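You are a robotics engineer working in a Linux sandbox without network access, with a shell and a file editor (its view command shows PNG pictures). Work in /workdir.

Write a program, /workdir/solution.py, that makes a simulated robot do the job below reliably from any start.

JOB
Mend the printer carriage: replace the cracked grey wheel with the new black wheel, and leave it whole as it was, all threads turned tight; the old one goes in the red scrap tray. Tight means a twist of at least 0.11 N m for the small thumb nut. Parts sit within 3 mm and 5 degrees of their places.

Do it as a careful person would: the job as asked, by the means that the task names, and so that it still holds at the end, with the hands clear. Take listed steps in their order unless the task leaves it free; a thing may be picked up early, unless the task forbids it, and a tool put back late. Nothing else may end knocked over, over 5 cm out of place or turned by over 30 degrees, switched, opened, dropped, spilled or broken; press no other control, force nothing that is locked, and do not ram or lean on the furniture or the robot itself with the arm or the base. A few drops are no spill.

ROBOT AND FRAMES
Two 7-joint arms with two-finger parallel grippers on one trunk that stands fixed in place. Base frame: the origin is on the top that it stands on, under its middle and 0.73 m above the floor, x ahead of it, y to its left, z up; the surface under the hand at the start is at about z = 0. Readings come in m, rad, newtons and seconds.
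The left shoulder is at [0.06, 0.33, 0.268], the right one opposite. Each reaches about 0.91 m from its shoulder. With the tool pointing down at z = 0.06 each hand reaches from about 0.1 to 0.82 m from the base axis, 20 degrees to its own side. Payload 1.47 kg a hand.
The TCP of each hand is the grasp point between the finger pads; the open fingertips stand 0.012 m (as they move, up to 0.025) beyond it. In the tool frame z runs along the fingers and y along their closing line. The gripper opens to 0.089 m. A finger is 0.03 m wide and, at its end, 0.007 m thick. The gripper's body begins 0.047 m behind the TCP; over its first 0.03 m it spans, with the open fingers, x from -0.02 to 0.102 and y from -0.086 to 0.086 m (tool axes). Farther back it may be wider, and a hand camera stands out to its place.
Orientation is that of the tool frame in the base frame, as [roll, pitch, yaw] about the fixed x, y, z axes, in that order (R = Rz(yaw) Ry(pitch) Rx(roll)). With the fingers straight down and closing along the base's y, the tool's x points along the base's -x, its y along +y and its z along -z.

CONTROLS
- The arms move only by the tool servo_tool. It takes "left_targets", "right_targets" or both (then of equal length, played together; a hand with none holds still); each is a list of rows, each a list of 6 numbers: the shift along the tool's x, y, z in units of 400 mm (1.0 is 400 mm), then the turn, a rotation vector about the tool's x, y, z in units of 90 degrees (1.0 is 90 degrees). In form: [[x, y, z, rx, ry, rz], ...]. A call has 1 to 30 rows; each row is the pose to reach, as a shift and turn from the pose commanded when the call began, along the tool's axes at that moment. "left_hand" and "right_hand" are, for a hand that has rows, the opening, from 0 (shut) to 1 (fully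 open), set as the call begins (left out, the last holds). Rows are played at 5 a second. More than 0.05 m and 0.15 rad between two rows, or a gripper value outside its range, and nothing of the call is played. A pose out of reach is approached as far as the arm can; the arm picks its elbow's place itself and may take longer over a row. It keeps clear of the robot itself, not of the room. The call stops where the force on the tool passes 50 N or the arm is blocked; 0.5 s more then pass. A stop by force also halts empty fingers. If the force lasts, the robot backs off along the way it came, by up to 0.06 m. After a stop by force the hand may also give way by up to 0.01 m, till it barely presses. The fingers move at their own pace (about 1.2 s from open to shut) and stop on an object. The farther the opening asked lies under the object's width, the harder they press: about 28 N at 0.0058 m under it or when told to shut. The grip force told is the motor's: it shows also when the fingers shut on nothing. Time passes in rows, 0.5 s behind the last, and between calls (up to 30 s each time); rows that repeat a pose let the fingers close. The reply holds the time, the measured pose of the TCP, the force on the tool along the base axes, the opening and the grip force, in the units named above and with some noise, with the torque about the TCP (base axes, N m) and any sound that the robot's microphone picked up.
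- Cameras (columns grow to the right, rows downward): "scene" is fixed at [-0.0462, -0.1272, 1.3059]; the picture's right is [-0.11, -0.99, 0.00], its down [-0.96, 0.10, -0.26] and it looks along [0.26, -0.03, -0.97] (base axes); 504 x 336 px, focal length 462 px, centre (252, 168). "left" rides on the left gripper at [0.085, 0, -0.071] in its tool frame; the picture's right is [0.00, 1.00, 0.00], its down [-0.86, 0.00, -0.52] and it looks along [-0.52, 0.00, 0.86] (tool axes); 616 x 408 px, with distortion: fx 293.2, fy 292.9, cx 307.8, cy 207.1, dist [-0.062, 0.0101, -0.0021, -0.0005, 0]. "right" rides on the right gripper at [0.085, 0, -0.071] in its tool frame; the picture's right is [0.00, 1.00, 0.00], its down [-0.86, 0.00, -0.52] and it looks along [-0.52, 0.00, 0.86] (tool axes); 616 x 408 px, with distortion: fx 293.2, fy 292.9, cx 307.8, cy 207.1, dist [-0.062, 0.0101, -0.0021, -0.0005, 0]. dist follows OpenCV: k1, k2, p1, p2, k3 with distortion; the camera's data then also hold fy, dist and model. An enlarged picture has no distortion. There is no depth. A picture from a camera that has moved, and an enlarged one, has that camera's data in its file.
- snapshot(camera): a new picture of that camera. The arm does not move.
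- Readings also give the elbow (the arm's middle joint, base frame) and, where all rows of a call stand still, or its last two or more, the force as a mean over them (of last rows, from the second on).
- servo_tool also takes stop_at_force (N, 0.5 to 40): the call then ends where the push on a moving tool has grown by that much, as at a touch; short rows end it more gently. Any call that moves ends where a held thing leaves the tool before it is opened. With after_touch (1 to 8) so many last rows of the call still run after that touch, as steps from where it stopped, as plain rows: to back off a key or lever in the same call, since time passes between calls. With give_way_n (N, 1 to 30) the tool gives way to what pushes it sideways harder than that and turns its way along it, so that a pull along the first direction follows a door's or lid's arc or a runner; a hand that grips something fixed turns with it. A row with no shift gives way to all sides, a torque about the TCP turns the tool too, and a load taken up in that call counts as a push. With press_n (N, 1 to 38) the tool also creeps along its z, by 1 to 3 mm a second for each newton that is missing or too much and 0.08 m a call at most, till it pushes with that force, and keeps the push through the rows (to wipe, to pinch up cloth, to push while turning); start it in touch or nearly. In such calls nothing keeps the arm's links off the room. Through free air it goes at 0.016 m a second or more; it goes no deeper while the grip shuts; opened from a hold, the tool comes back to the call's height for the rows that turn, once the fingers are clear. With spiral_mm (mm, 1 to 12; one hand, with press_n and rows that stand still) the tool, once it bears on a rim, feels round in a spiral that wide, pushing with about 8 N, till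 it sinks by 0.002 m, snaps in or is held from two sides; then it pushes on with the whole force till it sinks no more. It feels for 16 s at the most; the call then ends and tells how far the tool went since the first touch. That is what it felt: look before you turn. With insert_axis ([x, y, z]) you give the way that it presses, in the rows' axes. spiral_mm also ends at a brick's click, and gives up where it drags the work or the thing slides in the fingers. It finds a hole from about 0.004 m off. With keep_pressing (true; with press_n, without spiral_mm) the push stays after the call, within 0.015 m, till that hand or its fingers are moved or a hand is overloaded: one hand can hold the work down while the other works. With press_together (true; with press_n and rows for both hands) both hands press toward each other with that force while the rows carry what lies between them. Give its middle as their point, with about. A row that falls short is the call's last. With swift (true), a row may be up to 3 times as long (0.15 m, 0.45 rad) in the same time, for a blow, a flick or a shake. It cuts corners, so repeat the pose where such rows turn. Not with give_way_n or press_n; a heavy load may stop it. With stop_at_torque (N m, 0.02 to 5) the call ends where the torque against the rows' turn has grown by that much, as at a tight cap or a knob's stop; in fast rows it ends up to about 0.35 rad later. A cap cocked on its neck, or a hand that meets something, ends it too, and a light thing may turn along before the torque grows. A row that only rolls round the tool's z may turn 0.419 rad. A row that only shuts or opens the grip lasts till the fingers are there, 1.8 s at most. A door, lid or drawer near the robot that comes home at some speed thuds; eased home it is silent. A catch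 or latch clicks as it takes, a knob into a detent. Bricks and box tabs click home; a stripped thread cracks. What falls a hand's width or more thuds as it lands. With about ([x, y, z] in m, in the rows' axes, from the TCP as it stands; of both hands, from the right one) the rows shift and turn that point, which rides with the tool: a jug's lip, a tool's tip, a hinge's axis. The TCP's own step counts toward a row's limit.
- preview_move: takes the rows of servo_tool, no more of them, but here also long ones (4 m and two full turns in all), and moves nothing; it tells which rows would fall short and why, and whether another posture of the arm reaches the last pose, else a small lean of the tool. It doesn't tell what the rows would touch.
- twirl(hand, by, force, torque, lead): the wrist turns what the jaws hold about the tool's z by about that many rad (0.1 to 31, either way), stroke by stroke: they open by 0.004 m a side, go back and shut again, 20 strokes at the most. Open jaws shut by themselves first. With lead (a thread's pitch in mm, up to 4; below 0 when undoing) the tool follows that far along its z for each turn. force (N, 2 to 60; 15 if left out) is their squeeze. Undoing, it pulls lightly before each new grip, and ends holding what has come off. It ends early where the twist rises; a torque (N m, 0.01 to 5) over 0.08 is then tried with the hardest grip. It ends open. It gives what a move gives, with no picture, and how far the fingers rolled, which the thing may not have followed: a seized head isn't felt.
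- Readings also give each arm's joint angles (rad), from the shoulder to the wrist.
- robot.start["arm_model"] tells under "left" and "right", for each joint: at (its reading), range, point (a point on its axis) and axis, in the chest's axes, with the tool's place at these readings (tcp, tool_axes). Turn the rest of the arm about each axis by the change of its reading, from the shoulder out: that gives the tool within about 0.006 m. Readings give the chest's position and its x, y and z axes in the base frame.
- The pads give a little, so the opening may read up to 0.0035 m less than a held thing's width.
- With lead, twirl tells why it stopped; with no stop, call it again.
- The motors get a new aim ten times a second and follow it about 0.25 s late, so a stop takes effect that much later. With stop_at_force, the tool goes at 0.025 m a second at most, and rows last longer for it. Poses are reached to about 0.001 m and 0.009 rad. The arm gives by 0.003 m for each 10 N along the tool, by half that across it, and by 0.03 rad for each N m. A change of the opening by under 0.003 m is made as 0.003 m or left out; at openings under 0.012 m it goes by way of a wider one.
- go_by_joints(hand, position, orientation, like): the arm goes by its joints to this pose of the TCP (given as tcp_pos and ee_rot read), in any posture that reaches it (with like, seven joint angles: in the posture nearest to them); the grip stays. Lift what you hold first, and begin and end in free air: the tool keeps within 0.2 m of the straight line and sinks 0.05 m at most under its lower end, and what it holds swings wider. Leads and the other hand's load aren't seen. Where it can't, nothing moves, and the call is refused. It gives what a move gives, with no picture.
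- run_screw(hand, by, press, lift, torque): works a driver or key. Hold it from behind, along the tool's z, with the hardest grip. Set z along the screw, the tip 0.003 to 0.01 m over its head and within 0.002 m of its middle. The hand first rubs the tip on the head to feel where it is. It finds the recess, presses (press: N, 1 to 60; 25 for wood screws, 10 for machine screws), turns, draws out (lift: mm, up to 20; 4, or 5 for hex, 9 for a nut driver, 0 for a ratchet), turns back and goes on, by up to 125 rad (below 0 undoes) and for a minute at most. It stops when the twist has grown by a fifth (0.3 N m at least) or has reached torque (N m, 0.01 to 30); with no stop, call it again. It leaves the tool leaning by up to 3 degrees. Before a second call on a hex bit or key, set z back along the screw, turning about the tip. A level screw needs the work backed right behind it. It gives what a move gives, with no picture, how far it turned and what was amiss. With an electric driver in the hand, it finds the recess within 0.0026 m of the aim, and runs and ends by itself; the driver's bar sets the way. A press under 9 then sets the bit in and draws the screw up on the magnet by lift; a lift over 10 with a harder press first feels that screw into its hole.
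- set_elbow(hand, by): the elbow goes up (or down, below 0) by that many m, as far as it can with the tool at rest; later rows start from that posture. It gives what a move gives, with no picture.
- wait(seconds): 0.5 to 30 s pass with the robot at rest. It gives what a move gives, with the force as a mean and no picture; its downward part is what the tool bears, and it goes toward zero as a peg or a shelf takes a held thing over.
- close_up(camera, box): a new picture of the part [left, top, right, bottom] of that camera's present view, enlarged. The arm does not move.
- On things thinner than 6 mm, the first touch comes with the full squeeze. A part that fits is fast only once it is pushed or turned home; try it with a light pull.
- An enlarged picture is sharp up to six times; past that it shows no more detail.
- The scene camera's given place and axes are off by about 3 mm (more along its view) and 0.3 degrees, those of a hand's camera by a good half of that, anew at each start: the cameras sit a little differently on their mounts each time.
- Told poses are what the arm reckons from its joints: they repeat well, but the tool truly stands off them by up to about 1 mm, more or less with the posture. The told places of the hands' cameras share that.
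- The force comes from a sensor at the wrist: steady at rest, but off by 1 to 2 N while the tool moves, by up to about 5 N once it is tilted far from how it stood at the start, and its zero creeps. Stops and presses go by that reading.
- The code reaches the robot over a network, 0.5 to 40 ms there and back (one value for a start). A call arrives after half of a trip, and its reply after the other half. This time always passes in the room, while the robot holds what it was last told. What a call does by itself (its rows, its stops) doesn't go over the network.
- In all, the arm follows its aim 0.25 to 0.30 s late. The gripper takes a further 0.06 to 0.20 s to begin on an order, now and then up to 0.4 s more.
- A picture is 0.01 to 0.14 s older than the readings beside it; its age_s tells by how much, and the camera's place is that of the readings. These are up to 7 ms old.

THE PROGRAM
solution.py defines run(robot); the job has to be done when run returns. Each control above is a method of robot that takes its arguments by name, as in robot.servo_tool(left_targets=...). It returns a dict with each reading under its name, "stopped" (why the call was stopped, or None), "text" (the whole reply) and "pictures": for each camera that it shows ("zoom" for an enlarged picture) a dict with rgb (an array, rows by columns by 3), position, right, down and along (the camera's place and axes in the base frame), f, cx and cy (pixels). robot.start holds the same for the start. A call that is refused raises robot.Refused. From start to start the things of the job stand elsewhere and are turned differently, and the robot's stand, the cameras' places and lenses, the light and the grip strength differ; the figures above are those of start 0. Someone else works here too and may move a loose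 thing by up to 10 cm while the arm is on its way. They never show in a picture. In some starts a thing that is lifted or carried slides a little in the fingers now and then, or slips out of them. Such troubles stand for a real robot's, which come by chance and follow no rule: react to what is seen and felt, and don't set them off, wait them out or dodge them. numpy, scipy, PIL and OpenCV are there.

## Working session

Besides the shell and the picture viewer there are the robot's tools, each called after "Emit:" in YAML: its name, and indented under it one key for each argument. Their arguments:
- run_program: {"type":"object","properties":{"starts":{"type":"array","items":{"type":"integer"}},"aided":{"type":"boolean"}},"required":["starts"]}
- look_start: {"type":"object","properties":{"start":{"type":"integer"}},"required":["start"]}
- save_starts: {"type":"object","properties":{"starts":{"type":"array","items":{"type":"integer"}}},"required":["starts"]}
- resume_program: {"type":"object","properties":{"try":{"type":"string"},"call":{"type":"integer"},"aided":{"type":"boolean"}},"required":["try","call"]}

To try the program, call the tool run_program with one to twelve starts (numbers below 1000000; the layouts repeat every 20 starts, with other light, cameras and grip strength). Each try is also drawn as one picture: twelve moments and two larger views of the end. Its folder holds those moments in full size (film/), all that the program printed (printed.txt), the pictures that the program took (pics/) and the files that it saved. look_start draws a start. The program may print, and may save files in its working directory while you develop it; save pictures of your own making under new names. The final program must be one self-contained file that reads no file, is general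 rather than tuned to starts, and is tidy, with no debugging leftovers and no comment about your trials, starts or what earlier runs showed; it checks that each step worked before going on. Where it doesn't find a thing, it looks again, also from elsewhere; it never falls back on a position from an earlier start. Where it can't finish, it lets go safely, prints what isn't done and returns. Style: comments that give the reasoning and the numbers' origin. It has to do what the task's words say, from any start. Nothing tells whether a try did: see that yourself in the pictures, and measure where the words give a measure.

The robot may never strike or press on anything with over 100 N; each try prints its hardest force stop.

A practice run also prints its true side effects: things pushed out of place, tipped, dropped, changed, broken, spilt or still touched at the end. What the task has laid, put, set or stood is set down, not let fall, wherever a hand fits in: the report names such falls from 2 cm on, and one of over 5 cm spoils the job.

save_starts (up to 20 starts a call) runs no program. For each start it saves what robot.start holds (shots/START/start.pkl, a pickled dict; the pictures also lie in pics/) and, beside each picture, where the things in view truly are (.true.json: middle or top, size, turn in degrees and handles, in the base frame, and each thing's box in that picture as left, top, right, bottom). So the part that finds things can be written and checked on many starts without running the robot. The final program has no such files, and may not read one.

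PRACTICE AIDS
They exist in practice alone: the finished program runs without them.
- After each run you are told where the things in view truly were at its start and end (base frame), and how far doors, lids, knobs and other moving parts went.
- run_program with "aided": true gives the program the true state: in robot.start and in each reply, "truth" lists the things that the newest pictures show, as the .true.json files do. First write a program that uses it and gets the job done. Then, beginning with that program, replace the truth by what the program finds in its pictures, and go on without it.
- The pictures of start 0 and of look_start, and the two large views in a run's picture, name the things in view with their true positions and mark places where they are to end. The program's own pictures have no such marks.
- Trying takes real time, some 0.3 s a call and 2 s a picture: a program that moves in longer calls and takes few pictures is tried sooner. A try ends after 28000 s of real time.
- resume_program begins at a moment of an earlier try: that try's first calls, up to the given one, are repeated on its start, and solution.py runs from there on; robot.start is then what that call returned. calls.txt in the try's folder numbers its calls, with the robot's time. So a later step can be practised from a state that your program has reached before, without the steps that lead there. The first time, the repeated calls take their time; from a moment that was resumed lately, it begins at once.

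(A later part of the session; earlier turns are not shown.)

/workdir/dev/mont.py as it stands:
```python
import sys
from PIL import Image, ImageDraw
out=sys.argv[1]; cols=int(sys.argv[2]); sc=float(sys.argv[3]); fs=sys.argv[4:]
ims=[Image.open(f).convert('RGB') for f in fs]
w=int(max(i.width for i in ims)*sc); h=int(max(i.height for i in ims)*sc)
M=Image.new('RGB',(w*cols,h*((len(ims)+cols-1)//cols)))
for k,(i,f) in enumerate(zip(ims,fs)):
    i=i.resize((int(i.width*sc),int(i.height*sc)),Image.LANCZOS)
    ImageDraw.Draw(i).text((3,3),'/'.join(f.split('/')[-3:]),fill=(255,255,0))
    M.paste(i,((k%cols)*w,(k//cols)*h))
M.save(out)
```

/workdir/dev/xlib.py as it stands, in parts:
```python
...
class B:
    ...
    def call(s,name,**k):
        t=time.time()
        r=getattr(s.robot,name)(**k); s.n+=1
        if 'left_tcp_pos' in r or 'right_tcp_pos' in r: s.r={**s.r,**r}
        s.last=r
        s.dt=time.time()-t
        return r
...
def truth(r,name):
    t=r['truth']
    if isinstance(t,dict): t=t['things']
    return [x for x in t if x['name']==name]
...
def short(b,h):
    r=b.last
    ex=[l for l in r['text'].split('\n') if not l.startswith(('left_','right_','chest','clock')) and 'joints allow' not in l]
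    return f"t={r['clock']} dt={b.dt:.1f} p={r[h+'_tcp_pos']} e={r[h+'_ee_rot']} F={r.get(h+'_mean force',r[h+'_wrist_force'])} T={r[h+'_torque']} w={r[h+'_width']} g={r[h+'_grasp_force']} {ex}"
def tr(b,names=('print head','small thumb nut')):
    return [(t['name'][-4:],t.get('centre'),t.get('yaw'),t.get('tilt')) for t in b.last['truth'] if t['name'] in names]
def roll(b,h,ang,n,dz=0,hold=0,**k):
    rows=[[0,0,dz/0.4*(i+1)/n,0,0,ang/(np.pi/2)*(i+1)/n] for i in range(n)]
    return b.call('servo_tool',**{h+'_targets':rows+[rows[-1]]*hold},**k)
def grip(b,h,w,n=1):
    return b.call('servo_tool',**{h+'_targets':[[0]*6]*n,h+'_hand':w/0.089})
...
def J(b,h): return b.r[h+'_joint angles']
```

```bash
cd /workdir; d=$(ls -d runs/* | tail -1); echo $d; cat $d/printed.txt; python3 dev/mont.py pics/m.png 2 1.2 $(ls $d/pics/*.png | tail -4)
```

```text
runs/008_start0
t=5.5 dt=0.9 p=[0.2997, -0.0957, 0.1501] e=[3.138, 0.003, -1.218] F=[-0.1, 0.2, 0.2] T=[-0.03, -0.02, 0.0] w=0.0361 g=0.1 [] [0.391, -0.374, 0.377, 2.625, 0.182, 0.874, 1.847]
t=6.4 dt=0.8 p=[0.2999, -0.0957, 0.1045] e=[-3.142, -0.002, -1.227] F=[-0.1, 0.1, 0.2] T=[-0.02, 0.0, 0.0] w=0.0361 g=0.0 [] [0.375, -0.262, 0.415, 2.688, 0.161, 0.702, 1.881]
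t=8.1 dt=8.5 p=[0.2999, -0.0949, 0.1045] e=[-3.142, 0.0, -1.227] F=[-0.01, 0.59, 0.27] T=[-0.02, 0.0, 0.02] w=0.0217 g=27.4 [] [('head', [0.306, -0.086, 0.044], -33.0, 0), (' nut', [0.3, -0.095, 0.084], -33.0, 0)]
t=9.6 dt=18.2 p=[0.3005, -0.0953, 0.1043] e=[-3.142, -0.002, -0.321] F=[0.5, 0.1, 0.4] T=[-0.05, -0.01, -0.07] w=0.0217 g=26.8 [] [('head', [0.297, -0.085, 0.044], 18.0, 0), (' nut', [0.301, -0.095, 0.084], 18.0, 0), (' nut', [0.261, -0.063, 0.084], 18.0, 0), (' nut', [0.314, -0.046, 0.084], 18.0, 0)]
t=15.3 dt=2.6 p=[0.2697, 0.0005, 0.1604] e=[3.135, -1.133, -1.248] F=[-2.5, 1.6, 0.2] T=[-0.08, -0.16, 0.24] w=0.0889 g=0.1 [] [0.738, 0.202, -0.129, 3.035, -0.63, -1.225, -0.035]
t=16.6 dt=1.0 p=[0.2701, 0.0008, 0.0485] e=[-3.133, -1.132, -1.265] F=[-2.4, 1.6, -0.2] T=[-0.15, -0.16, 0.21] w=0.0889 g=0.1 [] [0.744, 0.859, -0.037, 2.824, -0.494, -1.62, -0.248]
t=19.1 dt=1.7 p=[0.2835, -0.0418, 0.0282] e=[3.14, -1.14, -1.255] F=[-2.5, 1.7, -0.1] T=[-0.13, -0.16, 0.24] w=0.0889 g=0.1 [] [0.78, 0.911, 0.014, 2.676, -0.417, -1.538, -0.202]
t=20.2 dt=3.5 p=[0.2838, -0.0416, 0.0285] e=[3.14, -1.14, -1.255] F=[-2.6, 1.72, 0.26] T=[-0.12, -0.14, 0.19] w=0.0794 g=27.4 [] [('head', [0.298, -0.085, 0.044], 18.0, 0), (' nut', [0.301, -0.095, 0.084], 18.0, 0), (' nut', [0.261, -0.063, 0.084], 18.0, 0), (' nut', [0.314, -0.046, 0.084], 18.0, 0)]
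[0.489, -0.25, 0.295, 2.688, 0.11, 0.696, 1.011]
t=21.9 dt=10.4 p=[0.3005, -0.0952, 0.1042] e=[-3.142, -0.002, -0.32] F=[0.25, 0.18, 0.39] T=[-0.02, 0.02, 0.0] w=0.0217 g=21.4 [] [('head', [0.298, -0.085, 0.044], 18.0, 0), (' nut', [0.301, -0.095, 0.084], 18.0, 0)]
t=22.7 dt=4.5 p=[0.3003, -0.0952, 0.1042] e=[-3.14, -0.004, -0.222] F=[2.3, 0.0, 0.4] T=[-0.05, -0.02, -0.13] w=0.0217 g=21.3 [] [('head', [0.298, -0.085, 0.044], 18.0, 0), (' nut', [0.301, -0.095, 0.084], 18.0, 0)]
t=23.4 dt=4.8 p=[0.3001, -0.0952, 0.1042] e=[3.142, -0.002, -0.122] F=[0.4, -0.1, 0.6] T=[0.0, 0.03, -0.16] w=0.022 g=20.9 [] [('head', [0.298, -0.085, 0.044], 18.0, 0), (' nut', [0.301, -0.095, 0.084], 21.0, 0)]
t=24.1 dt=4.4 p=[0.3002, -0.0953, 0.1042] e=[3.142, -0.003, -0.021] F=[0.4, -0.3, 0.3] T=[0.03, 0.0, -0.13] w=0.022 g=21.5 [] [('head', [0.298, -0.085, 0.044], 18.0, 0), (' nut', [0.301, -0.095, 0.084], 21.0, 0)]
t=24.9 dt=3.6 p=[0.2997, -0.0954, 0.1043] e=[3.142, -0.002, 0.077] F=[-0.1, -0.3, 0.6] T=[-0.03, 0.03, -0.1] w=0.022 g=20.9 [] [('head', [0.298, -0.085, 0.044], 18.0, 0), (' nut', [0.301, -0.095, 0.084], 21.0, 0)]
t=25.6 dt=4.3 p=[0.3, -0.0955, 0.1043] e=[3.142, -0.004, 0.174] F=[0.0, 0.4, 0.6] T=[-0.03, 0.03, -0.18] w=0.0217 g=21.3 [] [('head', [0.298, -0.085, 0.044], 18.0, 0), (' nut', [0.301, -0.095, 0.084], 22.0, 0)]
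```

View /workdir/pics/m.png

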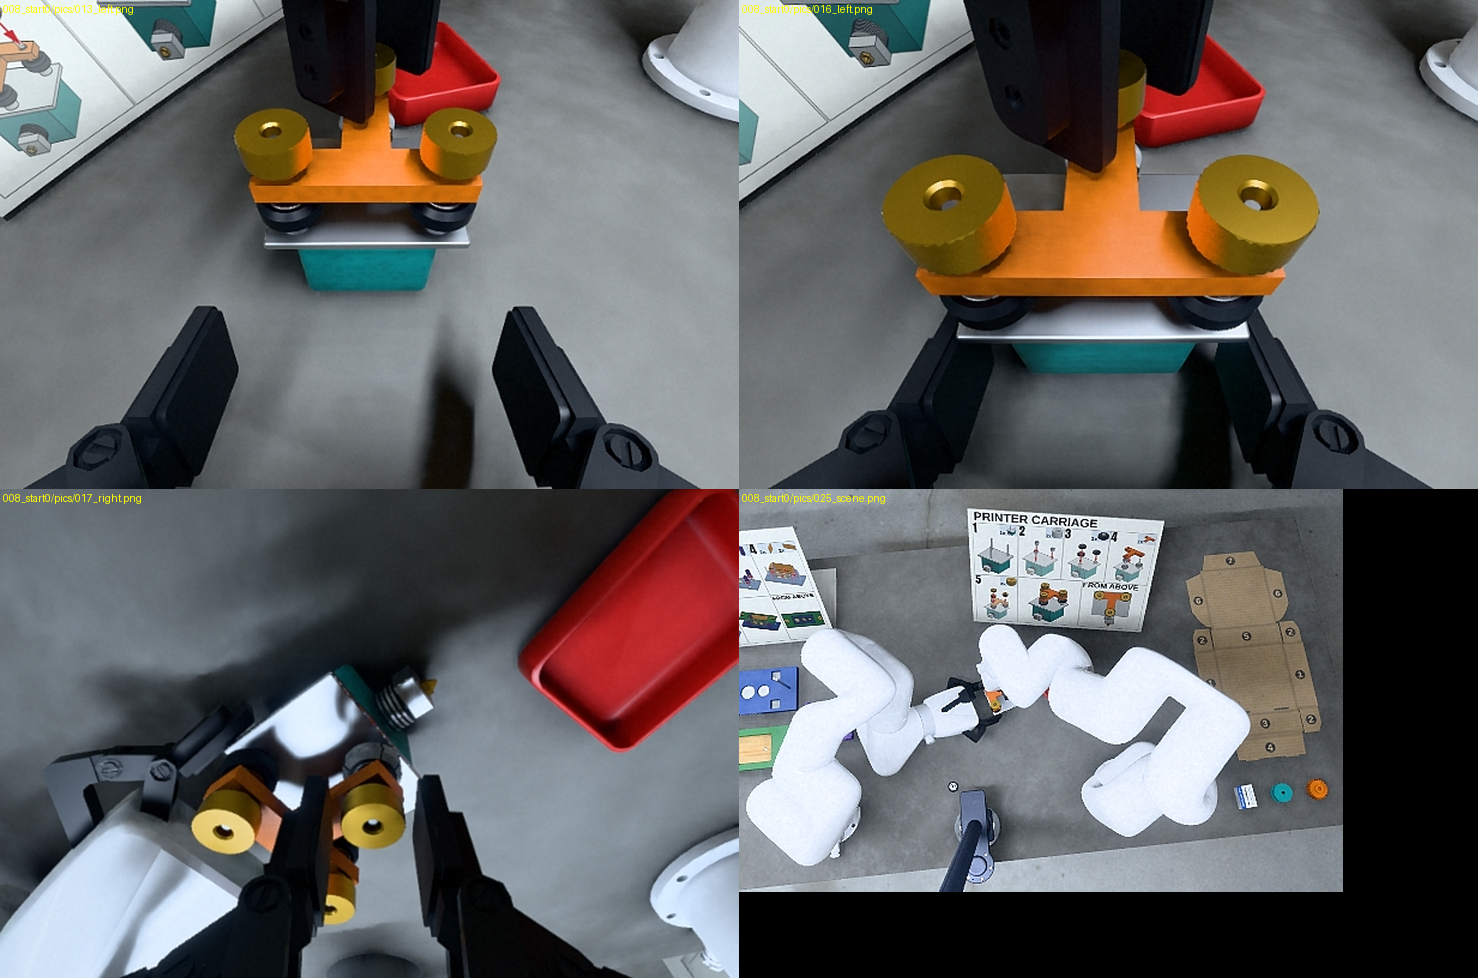

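```bash
cd /workdir; tail -2 runs/008_start0/calls.txt; cat > dev/e8.py <<'EOF'
def run(robot):
    b=B(robot); W='right'; H='left'
    grip(b,W,0.03)
    roll(b,W,1.8,5); print(short(b,W),J(b,W))
    b.call('twirl',hand=W,by=-1.0,lead=-1.0,force=60,torque=0.5); print(short(b,W),J(b,W),tr(b)[:2])
    b.call('close_up',camera=W,box=[230,200,390,310])
    grip(b,W,0.0); print(short(b,W),tr(b)[:2])
    for i in range(3):
        roll(b,W,-0.4,1); print(short(b,W),tr(b)[:2])
    b.call('close_up',camera=H,box=[230,0,390,110])
EOF
cat dev/xlib.py dev/e8.py > solution.py
```

```text
20 25.6 s servo_tool
21 25.6 s snapshot
```

Emit:
resume_program:
  try: "008_start0"
  call: 21
  aided: true

```text
start 0: the program ran to its end; ended at 38 s after 9 calls; force stops 0; side effects: cm post0 tipped; cm post1 tipped; pc head is still touched; pc nut0 is still touched; picture: runs/009_start0/film.png
truly, at the start (base frame, m): print head middle [0.306, -0.086, 0.044], turned -32.0 degrees; black wheel middle [0.097, 0.053, 0.005], turned -124.0 degrees; black wheel middle [0.3, -0.044, 0.059], turned -32.0 degrees; black wheel middle [0.347, -0.073, 0.059], turned -32.0 degrees; back plate middle [0.312, -0.077, 0.07], turned -32.0 degrees; small thumb nut middle [0.3, -0.095, 0.084], turned -32.0 degrees; small thumb nut middle [0.3, -0.044, 0.084], turned -32.0 degrees; small thumb nut middle [0.347, -0.073, 0.084], turned -32.0 degrees; cracked grey wheel middle [0.3, -0.095, 0.059], turned -32.0 degrees; red scrap tray top [0.302, -0.234, 0.004], turned 37.0 degrees; leaflet middle [0.562, -0.246, 0.133], turned -100.0 degrees; brown flat box left lid wing middle [0.506, -0.598, 0.002], turned to 0.0 degrees (shut 90.0, open 0.0); brown flat box left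 back ear middle [0.395, -0.588, 0.002], turned to 0.0 degrees (shut 90.0, open 0.0); resin pawn middle [0.37, 0.27, 0.022], turned 180.0 degrees; resin bishop middle [0.445, 0.27, 0.028], turned 180.0 degrees; corner post middle [0.305, 0.295, 0.035], turned -90.0 degrees
truly, at the end (base frame, m): print head middle [0.298, -0.085, 0.044], turned 18.0 degrees; black wheel middle [0.097, 0.053, 0.005], turned -124.0 degrees; black wheel middle [0.261, -0.063, 0.059], turned 18.0 degrees; black wheel middle [0.314, -0.046, 0.059], turned 18.0 degrees; back plate middle [0.294, -0.075, 0.07], turned 18.0 degrees; small thumb nut middle [0.301, -0.095, 0.084], turned 147.0 degrees; small thumb nut middle [0.261, -0.063, 0.084], turned 18.0 degrees; small thumb nut middle [0.314, -0.046, 0.084], turned 18.0 degrees; cracked grey wheel middle [0.301, -0.095, 0.059], turned 18.0 degrees; red scrap tray top [0.302, -0.234, 0.004], turned 37.0 degrees; red scrap tray middle [0.302, -0.234, 0.012], turned 37.0 degrees; leaflet middle [0.562, -0.246, 0.133], turned -100.0 degrees; resin pawn middle [0.37, 0.27, 0.022], turned 180.0 degrees; corner post middle [0.305, 0.295, 0.035], turned -90.0 degrees; resin bishop middle [0.445, 0.27, 0.028], turned 180.0 degrees; corner post middle [0.242, 0.316, 0.01], turned -180.0 degrees
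truly, parts that move: brown flat box left lid wing turns from 90 (shut) to 0 (open) degrees: 0 at the start, 0 to 0 on the way, 0 at the end; brown flat box left back ear turns from 90 (shut) to 0 (open) degrees: 0 at the start, 0 to 0 on the way, 0 at the end
t=28.3 dt=5.9 p=[0.2999, -0.0953, 0.1043] e=[-3.141, 0.0, -1.625] F=[0.0, -0.2, 0.0] T=[0.03, 0.01, 0.0] w=0.03 g=0.0 [] [0.335, -0.265, 0.454, 2.686, 0.18, 0.703, 2.264]
t=34.9 dt=34.8 p=[0.3012, -0.0952, 0.1044] e=[-3.141, 0.0, -0.618] F=[0.17, 0.08, 0.41] T=[-0.03, -0.03, 0.01] w=0.0327 g=0.1 ['fingers rolled: -0.995', 'strokes: 1'] [0.41, -0.255, 0.374, 2.684, 0.145, 0.7, 1.281] [('head', [0.298, -0.085, 0.044], 18.0, 0), (' nut', [0.301, -0.095, 0.084], 78.0, 0)]
t=36.3 dt=6.4 p=[0.3012, -0.0952, 0.1044] e=[-3.141, 0.0, -0.618] F=[0.09, 0.1, 0.46] T=[0.0, 0.03, 0.01] w=0.022 g=28.1 [] [('head', [0.298, -0.085, 0.044], 18.0, 0), (' nut', [0.301, -0.095, 0.084], 78.0, 0)]
t=37.0 dt=3.2 p=[0.3012, -0.0952, 0.1044] e=[3.142, 0.0, -0.218] F=[-0.4, 0.2, 0.7] T=[-0.01, 0.02, -0.01] w=0.022 g=27.9 [] [('head', [0.298, -0.085, 0.044], 18.0, 0), (' nut', [0.301, -0.095, 0.084], 101.0, 0)]
t=37.7 dt=3.5 p=[0.3012, -0.0952, 0.1045] e=[3.141, 0.0, 0.184] F=[-0.4, 0.0, 1.0] T=[-0.03, -0.02, -0.01] w=0.022 g=28.3 [] [('head', [0.298, -0.085, 0.044], 18.0, 0), (' nut', [0.301, -0.095, 0.084], 124.0, 0)]
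t=38.5 dt=4.2 p=[0.3012, -0.0952, 0.1045] e=[3.142, 0.0, 0.581] F=[0.0, -0.2, 0.9] T=[0.0, 0.01, -0.01] w=0.022 g=28.0 [] [('head', [0.298, -0.085, 0.044], 18.0, 0), (' nut', [0.301, -0.095, 0.084], 147.0, 0)]
```

```bash
cd /workdir; d=$(ls -d runs/* | tail -1); echo $d; tail -3 $d/calls.txt
```

```text
runs/009_start0
28 37.7 s servo_tool
29 38.5 s servo_tool
30 38.5 s close_up
```

```bash
cd /workdir; cat > dev/e9.py <<'EOF'
def run(robot):
    b=B(robot); W='right'; H='left'
    grip(b,W,0.028)
    roll(b,W,2.8,7); print(short(b,W),J(b,W))
    for k in range(12):
        grip(b,W,0.02); print('g',short(b,W),tr(b)[1:2])
        roll(b,W,-2.8,7,dz=-0.0005); print(short(b,W),J(b,W)[6],tr(b)[1:2])
        if k==1:
            roll(b,W,-2.8,14,dz=-0.0005); print('over',short(b,W),J(b,W),tr(b)[1:2])
        roll(b,W,0,1,dz=-0.001,hold=2); print('pull',short(b,W),tr(b)[1:2])
        z=truth(b.last,'small thumb nut')[0]['centre'][2]
        if z>0.097: break
        if b.last[W+'_mean force'][2]>-0.6 and k>1:
            roll(b,W,0,1,dz=-0.003,hold=2); print('pull2',short(b,W),tr(b)[1:2])
            if b.last[W+'_mean force'][2]>-0.6: break
            roll(b,W,0,1,dz=0.003)
        roll(b,W,0,1,dz=0.001,**{W+'_hand':0.028/0.089},hold=2)
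        roll(b,W,5.6 if k==1 else 2.8,14 if k==1 else 7)
    b.call('close_up',camera=W,box=[230,200,390,310])
    b.call('close_up',camera=H,box=[230,0,390,110])
EOF
cat dev/xlib.py dev/e9.py > solution.py
```

```text
(no output)
```

Emit:
resume_program:
  try: "009_start0"
  call: 30
  aided: true

```text
start 0: the program ran to its end; ended at 134 s after 64 calls; force stops 0; side effects: cm post0 tipped; cm post1 tipped; pc head is still touched; pc nut0 is still touched; picture: runs/010_start0/film.png
truly, at the start (base frame, m): print head middle [0.306, -0.086, 0.044], turned -32.0 degrees; black wheel middle [0.097, 0.053, 0.005], turned -124.0 degrees; black wheel middle [0.3, -0.044, 0.059], turned -32.0 degrees; black wheel middle [0.347, -0.073, 0.059], turned -32.0 degrees; back plate middle [0.312, -0.077, 0.07], turned -32.0 degrees; small thumb nut middle [0.3, -0.095, 0.084], turned -32.0 degrees; small thumb nut middle [0.3, -0.044, 0.084], turned -32.0 degrees; small thumb nut middle [0.347, -0.073, 0.084], turned -32.0 degrees; cracked grey wheel middle [0.3, -0.095, 0.059], turned -32.0 degrees; red scrap tray top [0.302, -0.234, 0.004], turned 37.0 degrees; leaflet middle [0.562, -0.246, 0.133], turned -100.0 degrees; brown flat box left lid wing middle [0.506, -0.598, 0.002], turned to 0.0 degrees (shut 90.0, open 0.0); brown flat box left back ear middle [0.395, -0.588, 0.002], turned to 0.0 degrees (shut 90.0, open 0.0); resin pawn middle [0.37, 0.27, 0.022], turned 180.0 degrees; resin bishop middle [0.445, 0.27, 0.028], turned 180.0 degrees; corner post middle [0.305, 0.295, 0.035], turned -90.0 degrees
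truly, at the end (base frame, m): print head middle [0.298, -0.085, 0.044], turned 18.0 degrees; black wheel middle [0.097, 0.053, 0.005], turned -124.0 degrees; black wheel middle [0.261, -0.063, 0.059], turned 18.0 degrees; black wheel middle [0.314, -0.046, 0.059], turned 18.0 degrees; back plate middle [0.294, -0.075, 0.07], turned 18.0 degrees; small thumb nut middle [0.301, -0.095, 0.093], turned 73.0 degrees; small thumb nut middle [0.261, -0.063, 0.084], turned 18.0 degrees; small thumb nut middle [0.314, -0.046, 0.084], turned 18.0 degrees; cracked grey wheel middle [0.301, -0.095, 0.059], turned 18.0 degrees; red scrap tray top [0.302, -0.234, 0.004], turned 37.0 degrees; red scrap tray middle [0.302, -0.234, 0.012], turned 37.0 degrees; leaflet middle [0.562, -0.246, 0.133], turned -100.0 degrees; corner post middle [0.242, 0.316, 0.01], turned -180.0 degrees
truly, parts that move: brown flat box left lid wing turns from 90 (shut) to 0 (open) degrees: 0 at the start, 0 to 0 on the way, 0 at the end; brown flat box left back ear turns from 90 (shut) to 0 (open) degrees: 0 at the start, 0 to 0 on the way, 0 at the end
, 0.087], 151.0, 0)]
pull t=104.6 dt=7.9 p=[0.3009, -0.0954, 0.1088] e=[3.14, -0.004, 0.579] F=[0.63, 0.0, -1.88] T=[0.01, 0.03, 0.0] w=0.022 g=17.1 [] [(' nut', [0.301, -0.095, 0.087], 151.0, 0)]
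g t=108.9 dt=8.5 p=[0.3011, -0.0954, 0.1089] e=[3.141, 0.0, -2.222] F=[0.36, -0.14, 0.58] T=[-0.01, 0.05, -0.01] w=0.0217 g=18.0 [] [(' nut', [0.301, -0.095, 0.087], 151.0, 0)]
t=110.9 dt=12.6 p=[0.3013, -0.0953, 0.1093] e=[-3.14, -0.002, 0.583] F=[0.0, 0.7, 0.4] T=[0.04, 0.0, 0.02] w=0.0217 g=18.0 [] 0.12 [(' nut', [0.301, -0.095, 0.087], -48.0, 0)]
pull t=112.0 dt=8.4 p=[0.3012, -0.0954, 0.1095] e=[-3.142, 0.0, 0.581] F=[0.52, 0.27, -2.02] T=[0.02, 0.02, 0.01] w=0.0217 g=17.6 [] [(' nut', [0.301, -0.096, 0.087], -48.0, 0)]
g t=116.0 dt=5.8 p=[0.3016, -0.0948, 0.1094] e=[3.141, 0.004, -2.22] F=[0.23, -0.06, 0.65] T=[0.05, 0.0, 0.0] w=0.0217 g=17.9 [] [(' nut', [0.301, -0.095, 0.087], -48.0, 0)]
t=117.9 dt=11.5 p=[0.3007, -0.0955, 0.11] e=[3.14, -0.002, 0.579] F=[0.2, -3.2, 1.9] T=[-0.01, 0.04, -0.02] w=0.0217 g=17.4 [] 0.134 [(' nut', [0.301, -0.095, 0.088], 112.0, 0)]
pull t=119.0 dt=5.4 p=[0.301, -0.0955, 0.1101] e=[3.14, 0.0, 0.579] F=[-0.78, -0.68, -1.66] T=[-0.05, 0.01, 0.02] w=0.0217 g=18.1 [] [(' nut', [0.302, -0.095, 0.088], 112.0, 0)]
g t=123.0 dt=6.0 p=[0.3012, -0.0952, 0.1097] e=[3.141, -0.004, -2.22] F=[0.47, -0.21, 0.49] T=[-0.01, 0.06, -0.01] w=0.0217 g=17.4 [] [(' nut', [0.301, -0.095, 0.088], 112.0, 0)]
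t=124.9 dt=12.0 p=[0.301, -0.0954, 0.1101] e=[3.142, -0.005, 0.586] F=[0.0, 0.1, 0.8] T=[0.01, -0.03, 0.0] w=0.0217 g=17.7 [] 0.127 [(' nut', [0.301, -0.095, 0.088], -87.0, 0)]
pull t=126.1 dt=5.0 p=[0.3007, -0.0956, 0.1102] e=[3.142, -0.003, 0.584] F=[0.45, 0.15, -1.76] T=[0.03, 0.05, 0.02] w=0.0217 g=17.7 [] [(' nut', [0.301, -0.095, 0.088], -87.0, 0)]
g t=130.0 dt=5.4 p=[0.3009, -0.0952, 0.1103] e=[-3.138, 0.0, -2.215] F=[0.34, -0.13, 0.66] T=[-0.01, 0.02, 0.01] w=0.022 g=18.0 [] [(' nut', [0.301, -0.095, 0.088], -87.0, 0)]
t=132.1 dt=12.1 p=[0.3008, -0.0951, 0.1106] e=[3.14, -0.003, 0.586] F=[0.2, 0.3, 1.1] T=[-0.03, 0.03, 0.0] w=0.022 g=18.0 [] 0.133 [(' nut', [0.301, -0.095, 0.088], 73.0, 0)]
pull t=133.2 dt=6.8 p=[0.3011, -0.0951, 0.1115] e=[3.14, -0.003, 0.585] F=[0.14, -0.07, 0.35] T=[0.01, 0.01, 0.01] w=0.022 g=18.2 [] [(' nut', [0.301, -0.095, 0.089], 73.0, 0)]
pull2 t=134.3 dt=6.7 p=[0.3011, -0.0949, 0.1152] e=[3.14, -0.003, 0.585] F=[0.18, -0.01, 0.15] T=[-0.03, 0.04, 0.0] w=0.022 g=18.2 [] [(' nut', [0.301, -0.095, 0.093], 73.0, 0)]
```

```bash
cd /workdir; d=$(ls -d runs/* | tail -1); echo $d; tail -3 $d/calls.txt; sed 's/ e=\[[^]]*\]//' $d/printed.txt
```

```text
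runs/010_start0
92 134.3 s servo_tool
93 134.3 s close_up
94 134.3 s close_up
t=41.3 dt=13.7 p=[0.3012, -0.0947, 0.1044] F=[0.2, 0.2, 0.6] T=[-0.02, 0.04, 0.0] w=0.0277 g=0.0 [] [0.157, -0.291, 0.637, 2.683, 0.267, 0.71, 2.794]
g t=42.9 dt=8.3 p=[0.3014, -0.0949, 0.1044] F=[0.39, -0.04, 0.45] T=[-0.02, 0.07, 0.0] w=0.022 g=17.7 [] [(' nut', [0.301, -0.095, 0.084], 147.0, 0)]
t=44.8 dt=10.4 p=[0.3009, -0.0951, 0.1048] F=[-0.3, -1.7, 0.7] T=[-0.01, 0.06, -0.02] w=0.022 g=17.4 [] 0.124 [(' nut', [0.301, -0.095, 0.084], -53.0, 0)]
pull t=45.9 dt=4.8 p=[0.3006, -0.0953, 0.1046] F=[0.25, -0.34, -1.77] T=[0.01, 0.06, 0.01] w=0.022 g=17.7 [] [(' nut', [0.301, -0.095, 0.084], -53.0, 0)]
g t=50.3 dt=8.2 p=[0.3015, -0.095, 0.1049] F=[0.08, 0.16, 0.44] T=[-0.04, 0.09, 0.01] w=0.0217 g=17.7 [] [(' nut', [0.301, -0.095, 0.084], -53.0, 0)]
t=52.2 dt=13.8 p=[0.3011, -0.0951, 0.1051] F=[0.3, 0.4, 0.5] T=[0.01, 0.06, -0.02] w=0.0217 g=18.0 [] 0.126 [(' nut', [0.301, -0.095, 0.085], 108.0, 0)]
over t=56.3 dt=26.1 p=[0.3011, -0.0952, 0.1054] F=[0.6, 0.3, 0.2] T=[-0.01, 0.01, 0.03] w=0.0217 g=17.4 [] [0.897, -0.248, -0.129, 2.69, -0.051, 0.691, -2.574] [(' nut', [0.301, -0.096, 0.085], -91.0, 0)]
pull t=57.4 dt=8.6 p=[0.3009, -0.0949, 0.1059] F=[1.13, -0.15, -2.08] T=[-0.08, -0.02, 0.01] w=0.0217 g=17.6 [] [(' nut', [0.301, -0.095, 0.085], -91.0, 0)]
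g t=63.6 dt=7.3 p=[0.3012, -0.0951, 0.1058] F=[0.21, -0.04, 0.47] T=[0.04, 0.05, -0.01] w=0.0217 g=18.6 [] [(' nut', [0.301, -0.095, 0.085], -91.0, 0)]
t=65.5 dt=12.6 p=[0.3011, -0.0951, 0.1063] F=[-0.3, -1.6, 0.4] T=[-0.01, 0.05, 0.0] w=0.0217 g=18.1 [] 0.122 [(' nut', [0.301, -0.095, 0.085], 69.0, 0)]
pull t=67.4 dt=13.8 p=[0.3005, -0.0957, 0.1062] F=[0.18, -0.29, -1.22] T=[-0.05, -0.03, 0.02] w=0.0217 g=18.1 [] [(' nut', [0.301, -0.095, 0.086], 69.0, 0)]
g t=72.6 dt=8.6 p=[0.3015, -0.095, 0.1066] F=[0.18, 0.16, 0.62] T=[0.0, 0.03, -0.02] w=0.0217 g=17.9 [] [(' nut', [0.301, -0.095, 0.085], 69.0, 0)]
t=74.5 dt=12.6 p=[0.3008, -0.0954, 0.107] F=[0.4, -2.6, 2.3] T=[-0.05, 0.04, -0.02] w=0.0217 g=18.0 [] 0.127 [(' nut', [0.301, -0.095, 0.086], -131.0, 0)]
pull t=75.6 dt=8.4 p=[0.3007, -0.0955, 0.107] F=[0.62, -0.19, -1.77] T=[0.01, 0.02, 0.03] w=0.0217 g=17.3 [] [(' nut', [0.301, -0.095, 0.086], -131.0, 0)]
g t=80.0 dt=7.2 p=[0.3012, -0.0951, 0.1068] F=[0.31, -0.02, 0.41] T=[-0.01, 0.06, -0.01] w=0.022 g=18.2 [] [(' nut', [0.301, -0.095, 0.086], -130.0, 0)]
t=81.9 dt=11.6 p=[0.3013, -0.0951, 0.1072] F=[-0.9, -1.3, 0.5] T=[0.12, 0.1, 0.03] w=0.022 g=18.2 [] 0.127 [(' nut', [0.301, -0.095, 0.086], 30.0, 0)]
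pull t=83.0 dt=5.9 p=[0.3011, -0.0952, 0.1072] F=[0.06, 0.01, -1.97] T=[0.01, 0.07, 0.01] w=0.022 g=17.6 [] [(' nut', [0.301, -0.095, 0.086], 30.0, 0)]
g t=87.0 dt=5.8 p=[0.3012, -0.0952, 0.1075] F=[0.07, -0.09, 0.57] T=[-0.02, -0.01, -0.01] w=0.022 g=17.6 [] [(' nut', [0.301, -0.095, 0.086], 30.0, 0)]
t=89.0 dt=12.0 p=[0.3009, -0.0955, 0.1078] F=[0.2, -0.4, 1.4] T=[0.02, 0.06, 0.02] w=0.022 g=17.3 [] 0.12 [(' nut', [0.301, -0.095, 0.086], -170.0, 0)]
pull t=90.1 dt=5.4 p=[0.3007, -0.0956, 0.1078] F=[0.54, 0.13, -1.9] T=[0.01, 0.06, 0.01] w=0.022 g=17.3 [] [(' nut', [0.301, -0.095, 0.086], -170.0, 0)]
g t=94.5 dt=8.2 p=[0.3013, -0.0949, 0.108] F=[0.11, -0.07, 0.53] T=[0.03, 0.01, -0.01] w=0.022 g=18.5 [] [(' nut', [0.301, -0.095, 0.086], -170.0, 0)]
t=96.4 dt=13.7 p=[0.3007, -0.0952, 0.1087] F=[0.2, -2.7, 1.4] T=[0.01, 0.01, -0.02] w=0.022 g=17.9 [] 0.122 [(' nut', [0.301, -0.095, 0.087], -10.0, 0)]
pull t=97.5 dt=6.0 p=[0.3005, -0.0954, 0.1087] F=[0.5, -0.59, -1.74] T=[0.03, 0.02, 0.03] w=0.022 g=17.7 [] [(' nut', [0.301, -0.095, 0.087], -10.0, 0)]
g t=101.5 dt=5.4 p=[0.3014, -0.0948, 0.1088] F=[0.41, -0.23, 0.48] T=[0.02, 0.05, 0.0] w=0.022 g=17.7 [] [(' nut', [0.301, -0.095, 0.087], -10.0, 0)]
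t=103.4 dt=11.3 p=[0.3011, -0.095, 0.1091] F=[0.7, -0.2, 0.4] T=[-0.04, 0.02, 0.0] w=0.022 g=18.0 [] 0.134 [(' nut', [0.301, -0.095, 0.087], 151.0, 0)]
pull t=104.6 dt=7.9 p=[0.3009, -0.0954, 0.1088] F=[0.63, 0.0, -1.88] T=[0.01, 0.03, 0.0] w=0.022 g=17.1 [] [(' nut', [0.301, -0.095, 0.087], 151.0, 0)]
g t=108.9 dt=8.5 p=[0.3011, -0.0954, 0.1089] F=[0.36, -0.14, 0.58] T=[-0.01, 0.05, -0.01] w=0.0217 g=18.0 [] [(' nut', [0.301, -0.095, 0.087], 151.0, 0)]
t=110.9 dt=12.6 p=[0.3013, -0.0953, 0.1093] F=[0.0, 0.7, 0.4] T=[0.04, 0.0, 0.02] w=0.0217 g=18.0 [] 0.12 [(' nut', [0.301, -0.095, 0.087], -48.0, 0)]
pull t=112.0 dt=8.4 p=[0.3012, -0.0954, 0.1095] F=[0.52, 0.27, -2.02] T=[0.02, 0.02, 0.01] w=0.0217 g=17.6 [] [(' nut', [0.301, -0.096, 0.087], -48.0, 0)]
g t=116.0 dt=5.8 p=[0.3016, -0.0948, 0.1094] F=[0.23, -0.06, 0.65] T=[0.05, 0.0, 0.0] w=0.0217 g=17.9 [] [(' nut', [0.301, -0.095, 0.087], -48.0, 0)]
t=117.9 dt=11.5 p=[0.3007, -0.0955, 0.11] F=[0.2, -3.2, 1.9] T=[-0.01, 0.04, -0.02] w=0.0217 g=17.4 [] 0.134 [(' nut', [0.301, -0.095, 0.088], 112.0, 0)]
pull t=119.0 dt=5.4 p=[0.301, -0.0955, 0.1101] F=[-0.78, -0.68, -1.66] T=[-0.05, 0.01, 0.02] w=0.0217 g=18.1 [] [(' nut', [0.302, -0.095, 0.088], 112.0, 0)]
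g t=123.0 dt=6.0 p=[0.3012, -0.0952, 0.1097] F=[0.47, -0.21, 0.49] T=[-0.01, 0.06, -0.01] w=0.0217 g=17.4 [] [(' nut', [0.301, -0.095, 0.088], 112.0, 0)]
t=124.9 dt=12.0 p=[0.301, -0.0954, 0.1101] F=[0.0, 0.1, 0.8] T=[0.01, -0.03, 0.0] w=0.0217 g=17.7 [] 0.127 [(' nut', [0.301, -0.095, 0.088], -87.0, 0)]
pull t=126.1 dt=5.0 p=[0.3007, -0.0956, 0.1102] F=[0.45, 0.15, -1.76] T=[0.03, 0.05, 0.02] w=0.0217 g=17.7 [] [(' nut', [0.301, -0.095, 0.088], -87.0, 0)]
g t=130.0 dt=5.4 p=[0.3009, -0.0952, 0.1103] F=[0.34, -0.13, 0.66] T=[-0.01, 0.02, 0.01] w=0.022 g=18.0 [] [(' nut', [0.301, -0.095, 0.088], -87.0, 0)]
t=132.1 dt=12.1 p=[0.3008, -0.0951, 0.1106] F=[0.2, 0.3, 1.1] T=[-0.03, 0.03, 0.0] w=0.022 g=18.0 [] 0.133 [(' nut', [0.301, -0.095, 0.088], 73.0, 0)]
pull t=133.2 dt=6.8 p=[0.3011, -0.0951, 0.1115] F=[0.14, -0.07, 0.35] T=[0.01, 0.01, 0.01] w=0.022 g=18.2 [] [(' nut', [0.301, -0.095, 0.089], 73.0, 0)]
pull2 t=134.3 dt=6.7 p=[0.3011, -0.0949, 0.1152] F=[0.18, -0.01, 0.15] T=[-0.03, 0.04, 0.0] w=0.022 g=18.2 [] [(' nut', [0.301, -0.095, 0.093], 73.0, 0)]
```

```bash
cd /workdir; cat > dev/e10.py <<'EOF'
def stroke(b,h,ang,n,dz,w,pre,**k):
    rows=[[0]*6]*pre+[[0,0,dz/0.4*(i+1)/n,0,0,ang/(np.pi/2)*(i+1)/n] for i in range(n)]
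    return b.call('servo_tool',**{h+'_targets':rows,h+'_hand':w/0.089},**k)
def run(robot):
    b=B(robot); W='right'; H='left'
    roll(b,W,0,1,dz=-0.025); print(short(b,W),tr(b)[1:2])
    b.call('snapshot',camera=W)
    b.call('close_up',camera=W,box=[230,170,390,310])
    b.call('close_up',camera=H,box=[230,0,390,110])
    roll(b,W,-2.8,7); print(short(b,W),J(b,W))
    roll(b,W,0,3,dz=0.015); print(short(b,W),J(b,W))
    roll(b,W,0,8,dz=0.016,stop_at_force=2); print('down',short(b,W),tr(b)[1:2])
    for k in range(9):
        n=(14,10,8,7,14,14,14,14,14)[k]
        try: stroke(b,W,5.6,n,0.0007,0.02,3 if k else 0,swift=0<k<4,**({'stop_at_torque':0.06} if k>=4 else {}))
        except robot.Refused as e:
            print(e); stroke(b,W,5.6,14,0.0007,0.02,3); n=14
        print('in',n,short(b,W),J(b,W)[6],tr(b)[1:2])
        if b.last['stopped']: break
        stroke(b,W,-5.6,n,0,0.028,2,swift=n<14); print('back',short(b,W),J(b,W)[6],tr(b)[1:2])
    b.call('twirl',hand=W,by=2.0,lead=0.8,force=15,torque=0.16); print(short(b,W),J(b,W),tr(b)[1:2])
    b.call('close_up',camera=H,box=[230,0,390,110])
EOF
cat dev/xlib.py dev/e10.py > solution.py
```

```text
(no output)
```

Emit:
resume_program:
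  try: "010_start0"
  call: 94
  aided: true

```text
start 0: the program ran to its end; ended at 208 s after 25 calls; force stops 0; side effects: cm post0 tipped; cm post1 tipped; pc head is still touched; picture: runs/011_start0/film.png
truly, at the start (base frame, m): print head middle [0.306, -0.086, 0.044], turned -32.0 degrees; black wheel middle [0.097, 0.053, 0.005], turned -124.0 degrees; black wheel middle [0.3, -0.044, 0.059], turned -32.0 degrees; black wheel middle [0.347, -0.073, 0.059], turned -32.0 degrees; back plate middle [0.312, -0.077, 0.07], turned -32.0 degrees; small thumb nut middle [0.3, -0.095, 0.084], turned -32.0 degrees; small thumb nut middle [0.3, -0.044, 0.084], turned -32.0 degrees; small thumb nut middle [0.347, -0.073, 0.084], turned -32.0 degrees; cracked grey wheel middle [0.3, -0.095, 0.059], turned -32.0 degrees; red scrap tray top [0.302, -0.234, 0.004], turned 37.0 degrees; leaflet middle [0.562, -0.246, 0.133], turned -100.0 degrees; brown flat box left lid wing middle [0.506, -0.598, 0.002], turned to 0.0 degrees (shut 90.0, open 0.0); brown flat box left back ear middle [0.395, -0.588, 0.002], turned to 0.0 degrees (shut 90.0, open 0.0); resin pawn middle [0.37, 0.27, 0.022], turned 180.0 degrees; resin bishop middle [0.445, 0.27, 0.028], turned 180.0 degrees; corner post middle [0.305, 0.295, 0.035], turned -90.0 degrees
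truly, at the end (base frame, m): print head middle [0.298, -0.085, 0.044], turned 18.0 degrees; black wheel middle [0.097, 0.053, 0.005], turned -124.0 degrees; black wheel middle [0.261, -0.063, 0.059], turned 18.0 degrees; spacer middle [0.314, -0.046, 0.05], turned 18.0 degrees; black wheel middle [0.314, -0.046, 0.059], turned 18.0 degrees; back plate middle [0.295, -0.075, 0.07], turned 18.0 degrees; small thumb nut middle [0.301, -0.095, 0.084], turned -121.0 degrees; small thumb nut middle [0.261, -0.063, 0.084], turned 18.0 degrees; small thumb nut middle [0.314, -0.046, 0.084], turned 18.0 degrees; cracked grey wheel middle [0.301, -0.095, 0.059], turned 18.0 degrees; red scrap tray top [0.302, -0.234, 0.004], turned 37.0 degrees; red scrap tray middle [0.302, -0.234, 0.012], turned 37.0 degrees; leaflet middle [0.562, -0.246, 0.133], turned -100.0 degrees; resin pawn middle [0.37, 0.27, 0.022], turned 180.0 degrees; corner post middle [0.305, 0.295, 0.035], turned -90.0 degrees; corner post middle [0.242, 0.316, 0.01], turned -180.0 degrees
truly, parts that move: brown flat box left lid wing turns from 90 (shut) to 0 (open) degrees: 0 at the start, 0 to 0 on the way, 0 at the end; brown flat box left back ear turns from 90 (shut) to 0 (open) degrees: 0 at the start, 0 to 0 on the way, 0 at the end
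3.142, 0.002, -2.22] F=[0.5, -0.2, 0.7] T=[0.03, 0.01, 0.02] w=0.0217 g=18.2 [] 2.827 [(' nut', [0.301, -0.095, 0.087], -49.0, 0)]
back t=155.9 dt=18.5 p=[0.3009, -0.0949, 0.1099] e=[3.138, 0.002, -2.899] F=[-0.1, 0.1, 0.3] T=[-0.02, -0.02, 0.0] w=0.0281 g=0.0 [] -2.536 [(' nut', [0.301, -0.095, 0.087], -49.0, 0)]
row 4 steps farther than a row can; nothing moved
in 14 t=160.0 dt=25.9 p=[0.301, -0.095, 0.1082] e=[-3.138, -0.001, -2.217] F=[0.1, 0.4, 0.7] T=[0.01, 0.1, -0.02] w=0.022 g=18.0 [] 2.831 [(' nut', [0.301, -0.095, 0.086], -10.0, 0)]
back t=163.9 dt=25.2 p=[0.301, -0.0949, 0.1083] e=[3.14, 0.005, -2.897] F=[0.0, -0.1, 0.8] T=[0.01, 0.0, 0.0] w=0.0277 g=0.0 [] -2.536 [(' nut', [0.301, -0.095, 0.086], -10.0, 0)]
row 4 steps farther than a row can; nothing moved
in 14 t=168.5 dt=24.1 p=[0.3012, -0.0953, 0.1076] e=[-3.14, -0.002, -2.224] F=[-0.2, -0.8, 0.7] T=[0.01, 0.02, 0.0] w=0.022 g=17.5 [] 2.836 [(' nut', [0.301, -0.095, 0.086], 29.0, 0)]
back t=172.4 dt=23.2 p=[0.3013, -0.0949, 0.1079] e=[-3.141, 0.0, -2.901] F=[0.2, -0.1, 0.6] T=[0.01, 0.02, 0.01] w=0.0281 g=0.2 [] -2.538 [(' nut', [0.301, -0.095, 0.086], 29.0, 0)]
in 14 t=178.1 dt=37.8 p=[0.3013, -0.0952, 0.1071] e=[3.142, 0.002, -2.22] F=[0.1, 0.0, 0.5] T=[0.01, 0.02, 0.01] w=0.0217 g=17.4 [] 2.826 [(' nut', [0.301, -0.095, 0.085], 68.0, 0)]
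back t=182.3 dt=27.2 p=[0.3015, -0.0951, 0.1071] e=[-3.14, 0.002, -2.894] F=[-0.1, 0.2, -0.1] T=[-0.01, 0.0, 0.01] w=0.0281 g=0.1 [] -2.543 [(' nut', [0.301, -0.095, 0.085], 68.0, 0)]
in 14 t=188.0 dt=39.0 p=[0.3012, -0.095, 0.1063] e=[3.14, 0.002, -2.213] F=[-0.1, -0.5, 0.7] T=[0.02, 0.04, 0.0] w=0.0217 g=18.0 [] 2.824 [(' nut', [0.301, -0.095, 0.084], 108.0, 0)]
back t=191.9 dt=28.1 p=[0.3007, -0.0951, 0.1066] e=[3.142, 0.005, -2.898] F=[0.3, 0.0, 0.4] T=[0.0, 0.04, 0.0] w=0.0281 g=0.1 [] -2.538 [(' nut', [0.301, -0.095, 0.084], 108.0, 0)]
in 14 t=196.6 dt=34.9 p=[0.3012, -0.0954, 0.1062] e=[-3.14, 0.0, -0.433] F=[0.9, -0.4, 1.1] T=[0.0, 0.04, -0.02] w=0.0217 g=17.8 ['stopped in row 14 (right hand): the torque grew by the amount asked; the commanded pose is now the measured one'] 1.115 [(' nut', [0.301, -0.095, 0.084], -103.0, 0)]
t=208.0 dt=64.4 p=[0.3017, -0.0958, 0.106] e=[-3.14, 0.002, -0.765] F=[0.37, -0.02, 0.51] T=[-0.02, 0.04, 0.01] w=0.0327 g=0.0 ['fingers rolled: 0.192', 'strokes: 2', 'stopped: the twist at the wrist rose to the torque asked for'] [0.428, -0.257, 0.354, 2.683, 0.138, 0.703, 1.429] [(' nut', [0.301, -0.095, 0.084], -121.0, 0)]
```

```bash
cd /workdir; d=$(ls -d runs/* | tail -1); echo $d; tail -3 $d/calls.txt; sed 's/ e=\[[^]]*\]//' $d/printed.txt;  python3 dev/mont.py pics/m.png 2 1.2 $(ls $d/pics/*.png | tail -4)
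```

```text
runs/011_start0
114 196.6 s servo_tool
115 208.0 s twirl
116 208.1 s close_up
t=135.1 dt=4.8 p=[0.3011, -0.0946, 0.1405] F=[0.6, 0.1, 0.7] T=[0.0, 0.08, 0.01] w=0.022 g=18.0 [] [(' nut', [0.301, -0.095, 0.118], 73.0, 0)]
t=137.1 dt=14.7 p=[0.3011, -0.095, 0.1401] F=[-0.1, -0.1, 0.2] T=[0.02, -0.02, 0.01] w=0.022 g=17.8 [] [1.019, -0.335, -0.248, 2.642, -0.11, 0.827, -2.522]
t=138.2 dt=9.0 p=[0.3009, -0.0952, 0.1256] F=[0.1, -0.1, 0.1] T=[0.01, 0.01, 0.01] w=0.022 g=18.2 [] [1.018, -0.3, -0.25, 2.662, -0.106, 0.773, -2.522]
down t=140.5 dt=15.0 p=[0.3015, -0.0951, 0.1107] F=[0.4, -0.6, 0.5] T=[0.04, 0.02, 0.01] w=0.022 g=18.3 ["stopped in row 8 (right hand): the force on the tool changed by as much as was asked; the commanded pose now lies on the row's line, as far along as the tool got"] [(' nut', [0.301, -0.095, 0.088], -127.0, 0)]
in 14 t=143.8 dt=20.3 p=[0.3013, -0.0952, 0.1101] F=[0.4, 0.8, 0.3] T=[-0.03, -0.02, 0.03] w=0.022 g=18.0 [] 2.826 [(' nut', [0.301, -0.095, 0.088], -88.0, 0)]
back t=147.7 dt=16.8 p=[0.3018, -0.0942, 0.1108] F=[0.2, 0.2, 0.7] T=[0.0, 0.01, 0.0] w=0.0281 g=0.1 [] -2.532 [(' nut', [0.301, -0.095, 0.088], -88.0, 0)]
row 4 steps farther than a row can; nothing moved
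in 14 t=151.9 dt=26.4 p=[0.3013, -0.0953, 0.1092] F=[0.5, -0.2, 0.7] T=[0.03, 0.01, 0.02] w=0.0217 g=18.2 [] 2.827 [(' nut', [0.301, -0.095, 0.087], -49.0, 0)]
back t=155.9 dt=18.5 p=[0.3009, -0.0949, 0.1099] F=[-0.1, 0.1, 0.3] T=[-0.02, -0.02, 0.0] w=0.0281 g=0.0 [] -2.536 [(' nut', [0.301, -0.095, 0.087], -49.0, 0)]
row 4 steps farther than a row can; nothing moved
in 14 t=160.0 dt=25.9 p=[0.301, -0.095, 0.1082] F=[0.1, 0.4, 0.7] T=[0.01, 0.1, -0.02] w=0.022 g=18.0 [] 2.831 [(' nut', [0.301, -0.095, 0.086], -10.0, 0)]
back t=163.9 dt=25.2 p=[0.301, -0.0949, 0.1083] F=[0.0, -0.1, 0.8] T=[0.01, 0.0, 0.0] w=0.0277 g=0.0 [] -2.536 [(' nut', [0.301, -0.095, 0.086], -10.0, 0)]
row 4 steps farther than a row can; nothing moved
in 14 t=168.5 dt=24.1 p=[0.3012, -0.0953, 0.1076] F=[-0.2, -0.8, 0.7] T=[0.01, 0.02, 0.0] w=0.022 g=17.5 [] 2.836 [(' nut', [0.301, -0.095, 0.086], 29.0, 0)]
back t=172.4 dt=23.2 p=[0.3013, -0.0949, 0.1079] F=[0.2, -0.1, 0.6] T=[0.01, 0.02, 0.01] w=0.0281 g=0.2 [] -2.538 [(' nut', [0.301, -0.095, 0.086], 29.0, 0)]
in 14 t=178.1 dt=37.8 p=[0.3013, -0.0952, 0.1071] F=[0.1, 0.0, 0.5] T=[0.01, 0.02, 0.01] w=0.0217 g=17.4 [] 2.826 [(' nut', [0.301, -0.095, 0.085], 68.0, 0)]
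back t=182.3 dt=27.2 p=[0.3015, -0.0951, 0.1071] F=[-0.1, 0.2, -0.1] T=[-0.01, 0.0, 0.01] w=0.0281 g=0.1 [] -2.543 [(' nut', [0.301, -0.095, 0.085], 68.0, 0)]
in 14 t=188.0 dt=39.0 p=[0.3012, -0.095, 0.1063] F=[-0.1, -0.5, 0.7] T=[0.02, 0.04, 0.0] w=0.0217 g=18.0 [] 2.824 [(' nut', [0.301, -0.095, 0.084], 108.0, 0)]
back t=191.9 dt=28.1 p=[0.3007, -0.0951, 0.1066] F=[0.3, 0.0, 0.4] T=[0.0, 0.04, 0.0] w=0.0281 g=0.1 [] -2.538 [(' nut', [0.301, -0.095, 0.084], 108.0, 0)]
in 14 t=196.6 dt=34.9 p=[0.3012, -0.0954, 0.1062] F=[0.9, -0.4, 1.1] T=[0.0, 0.04, -0.02] w=0.0217 g=17.8 ['stopped in row 14 (right hand): the torque grew by the amount asked; the commanded pose is now the measured one'] 1.115 [(' nut', [0.301, -0.095, 0.084], -103.0, 0)]
t=208.0 dt=64.4 p=[0.3017, -0.0958, 0.106] F=[0.37, -0.02, 0.51] T=[-0.02, 0.04, 0.01] w=0.0327 g=0.0 ['fingers rolled: 0.192', 'strokes: 2', 'stopped: the twist at the wrist rose to the torque asked for'] [0.428, -0.257, 0.354, 2.683, 0.138, 0.703, 1.429] [(' nut', [0.301, -0.095, 0.084], -121.0, 0)]
```

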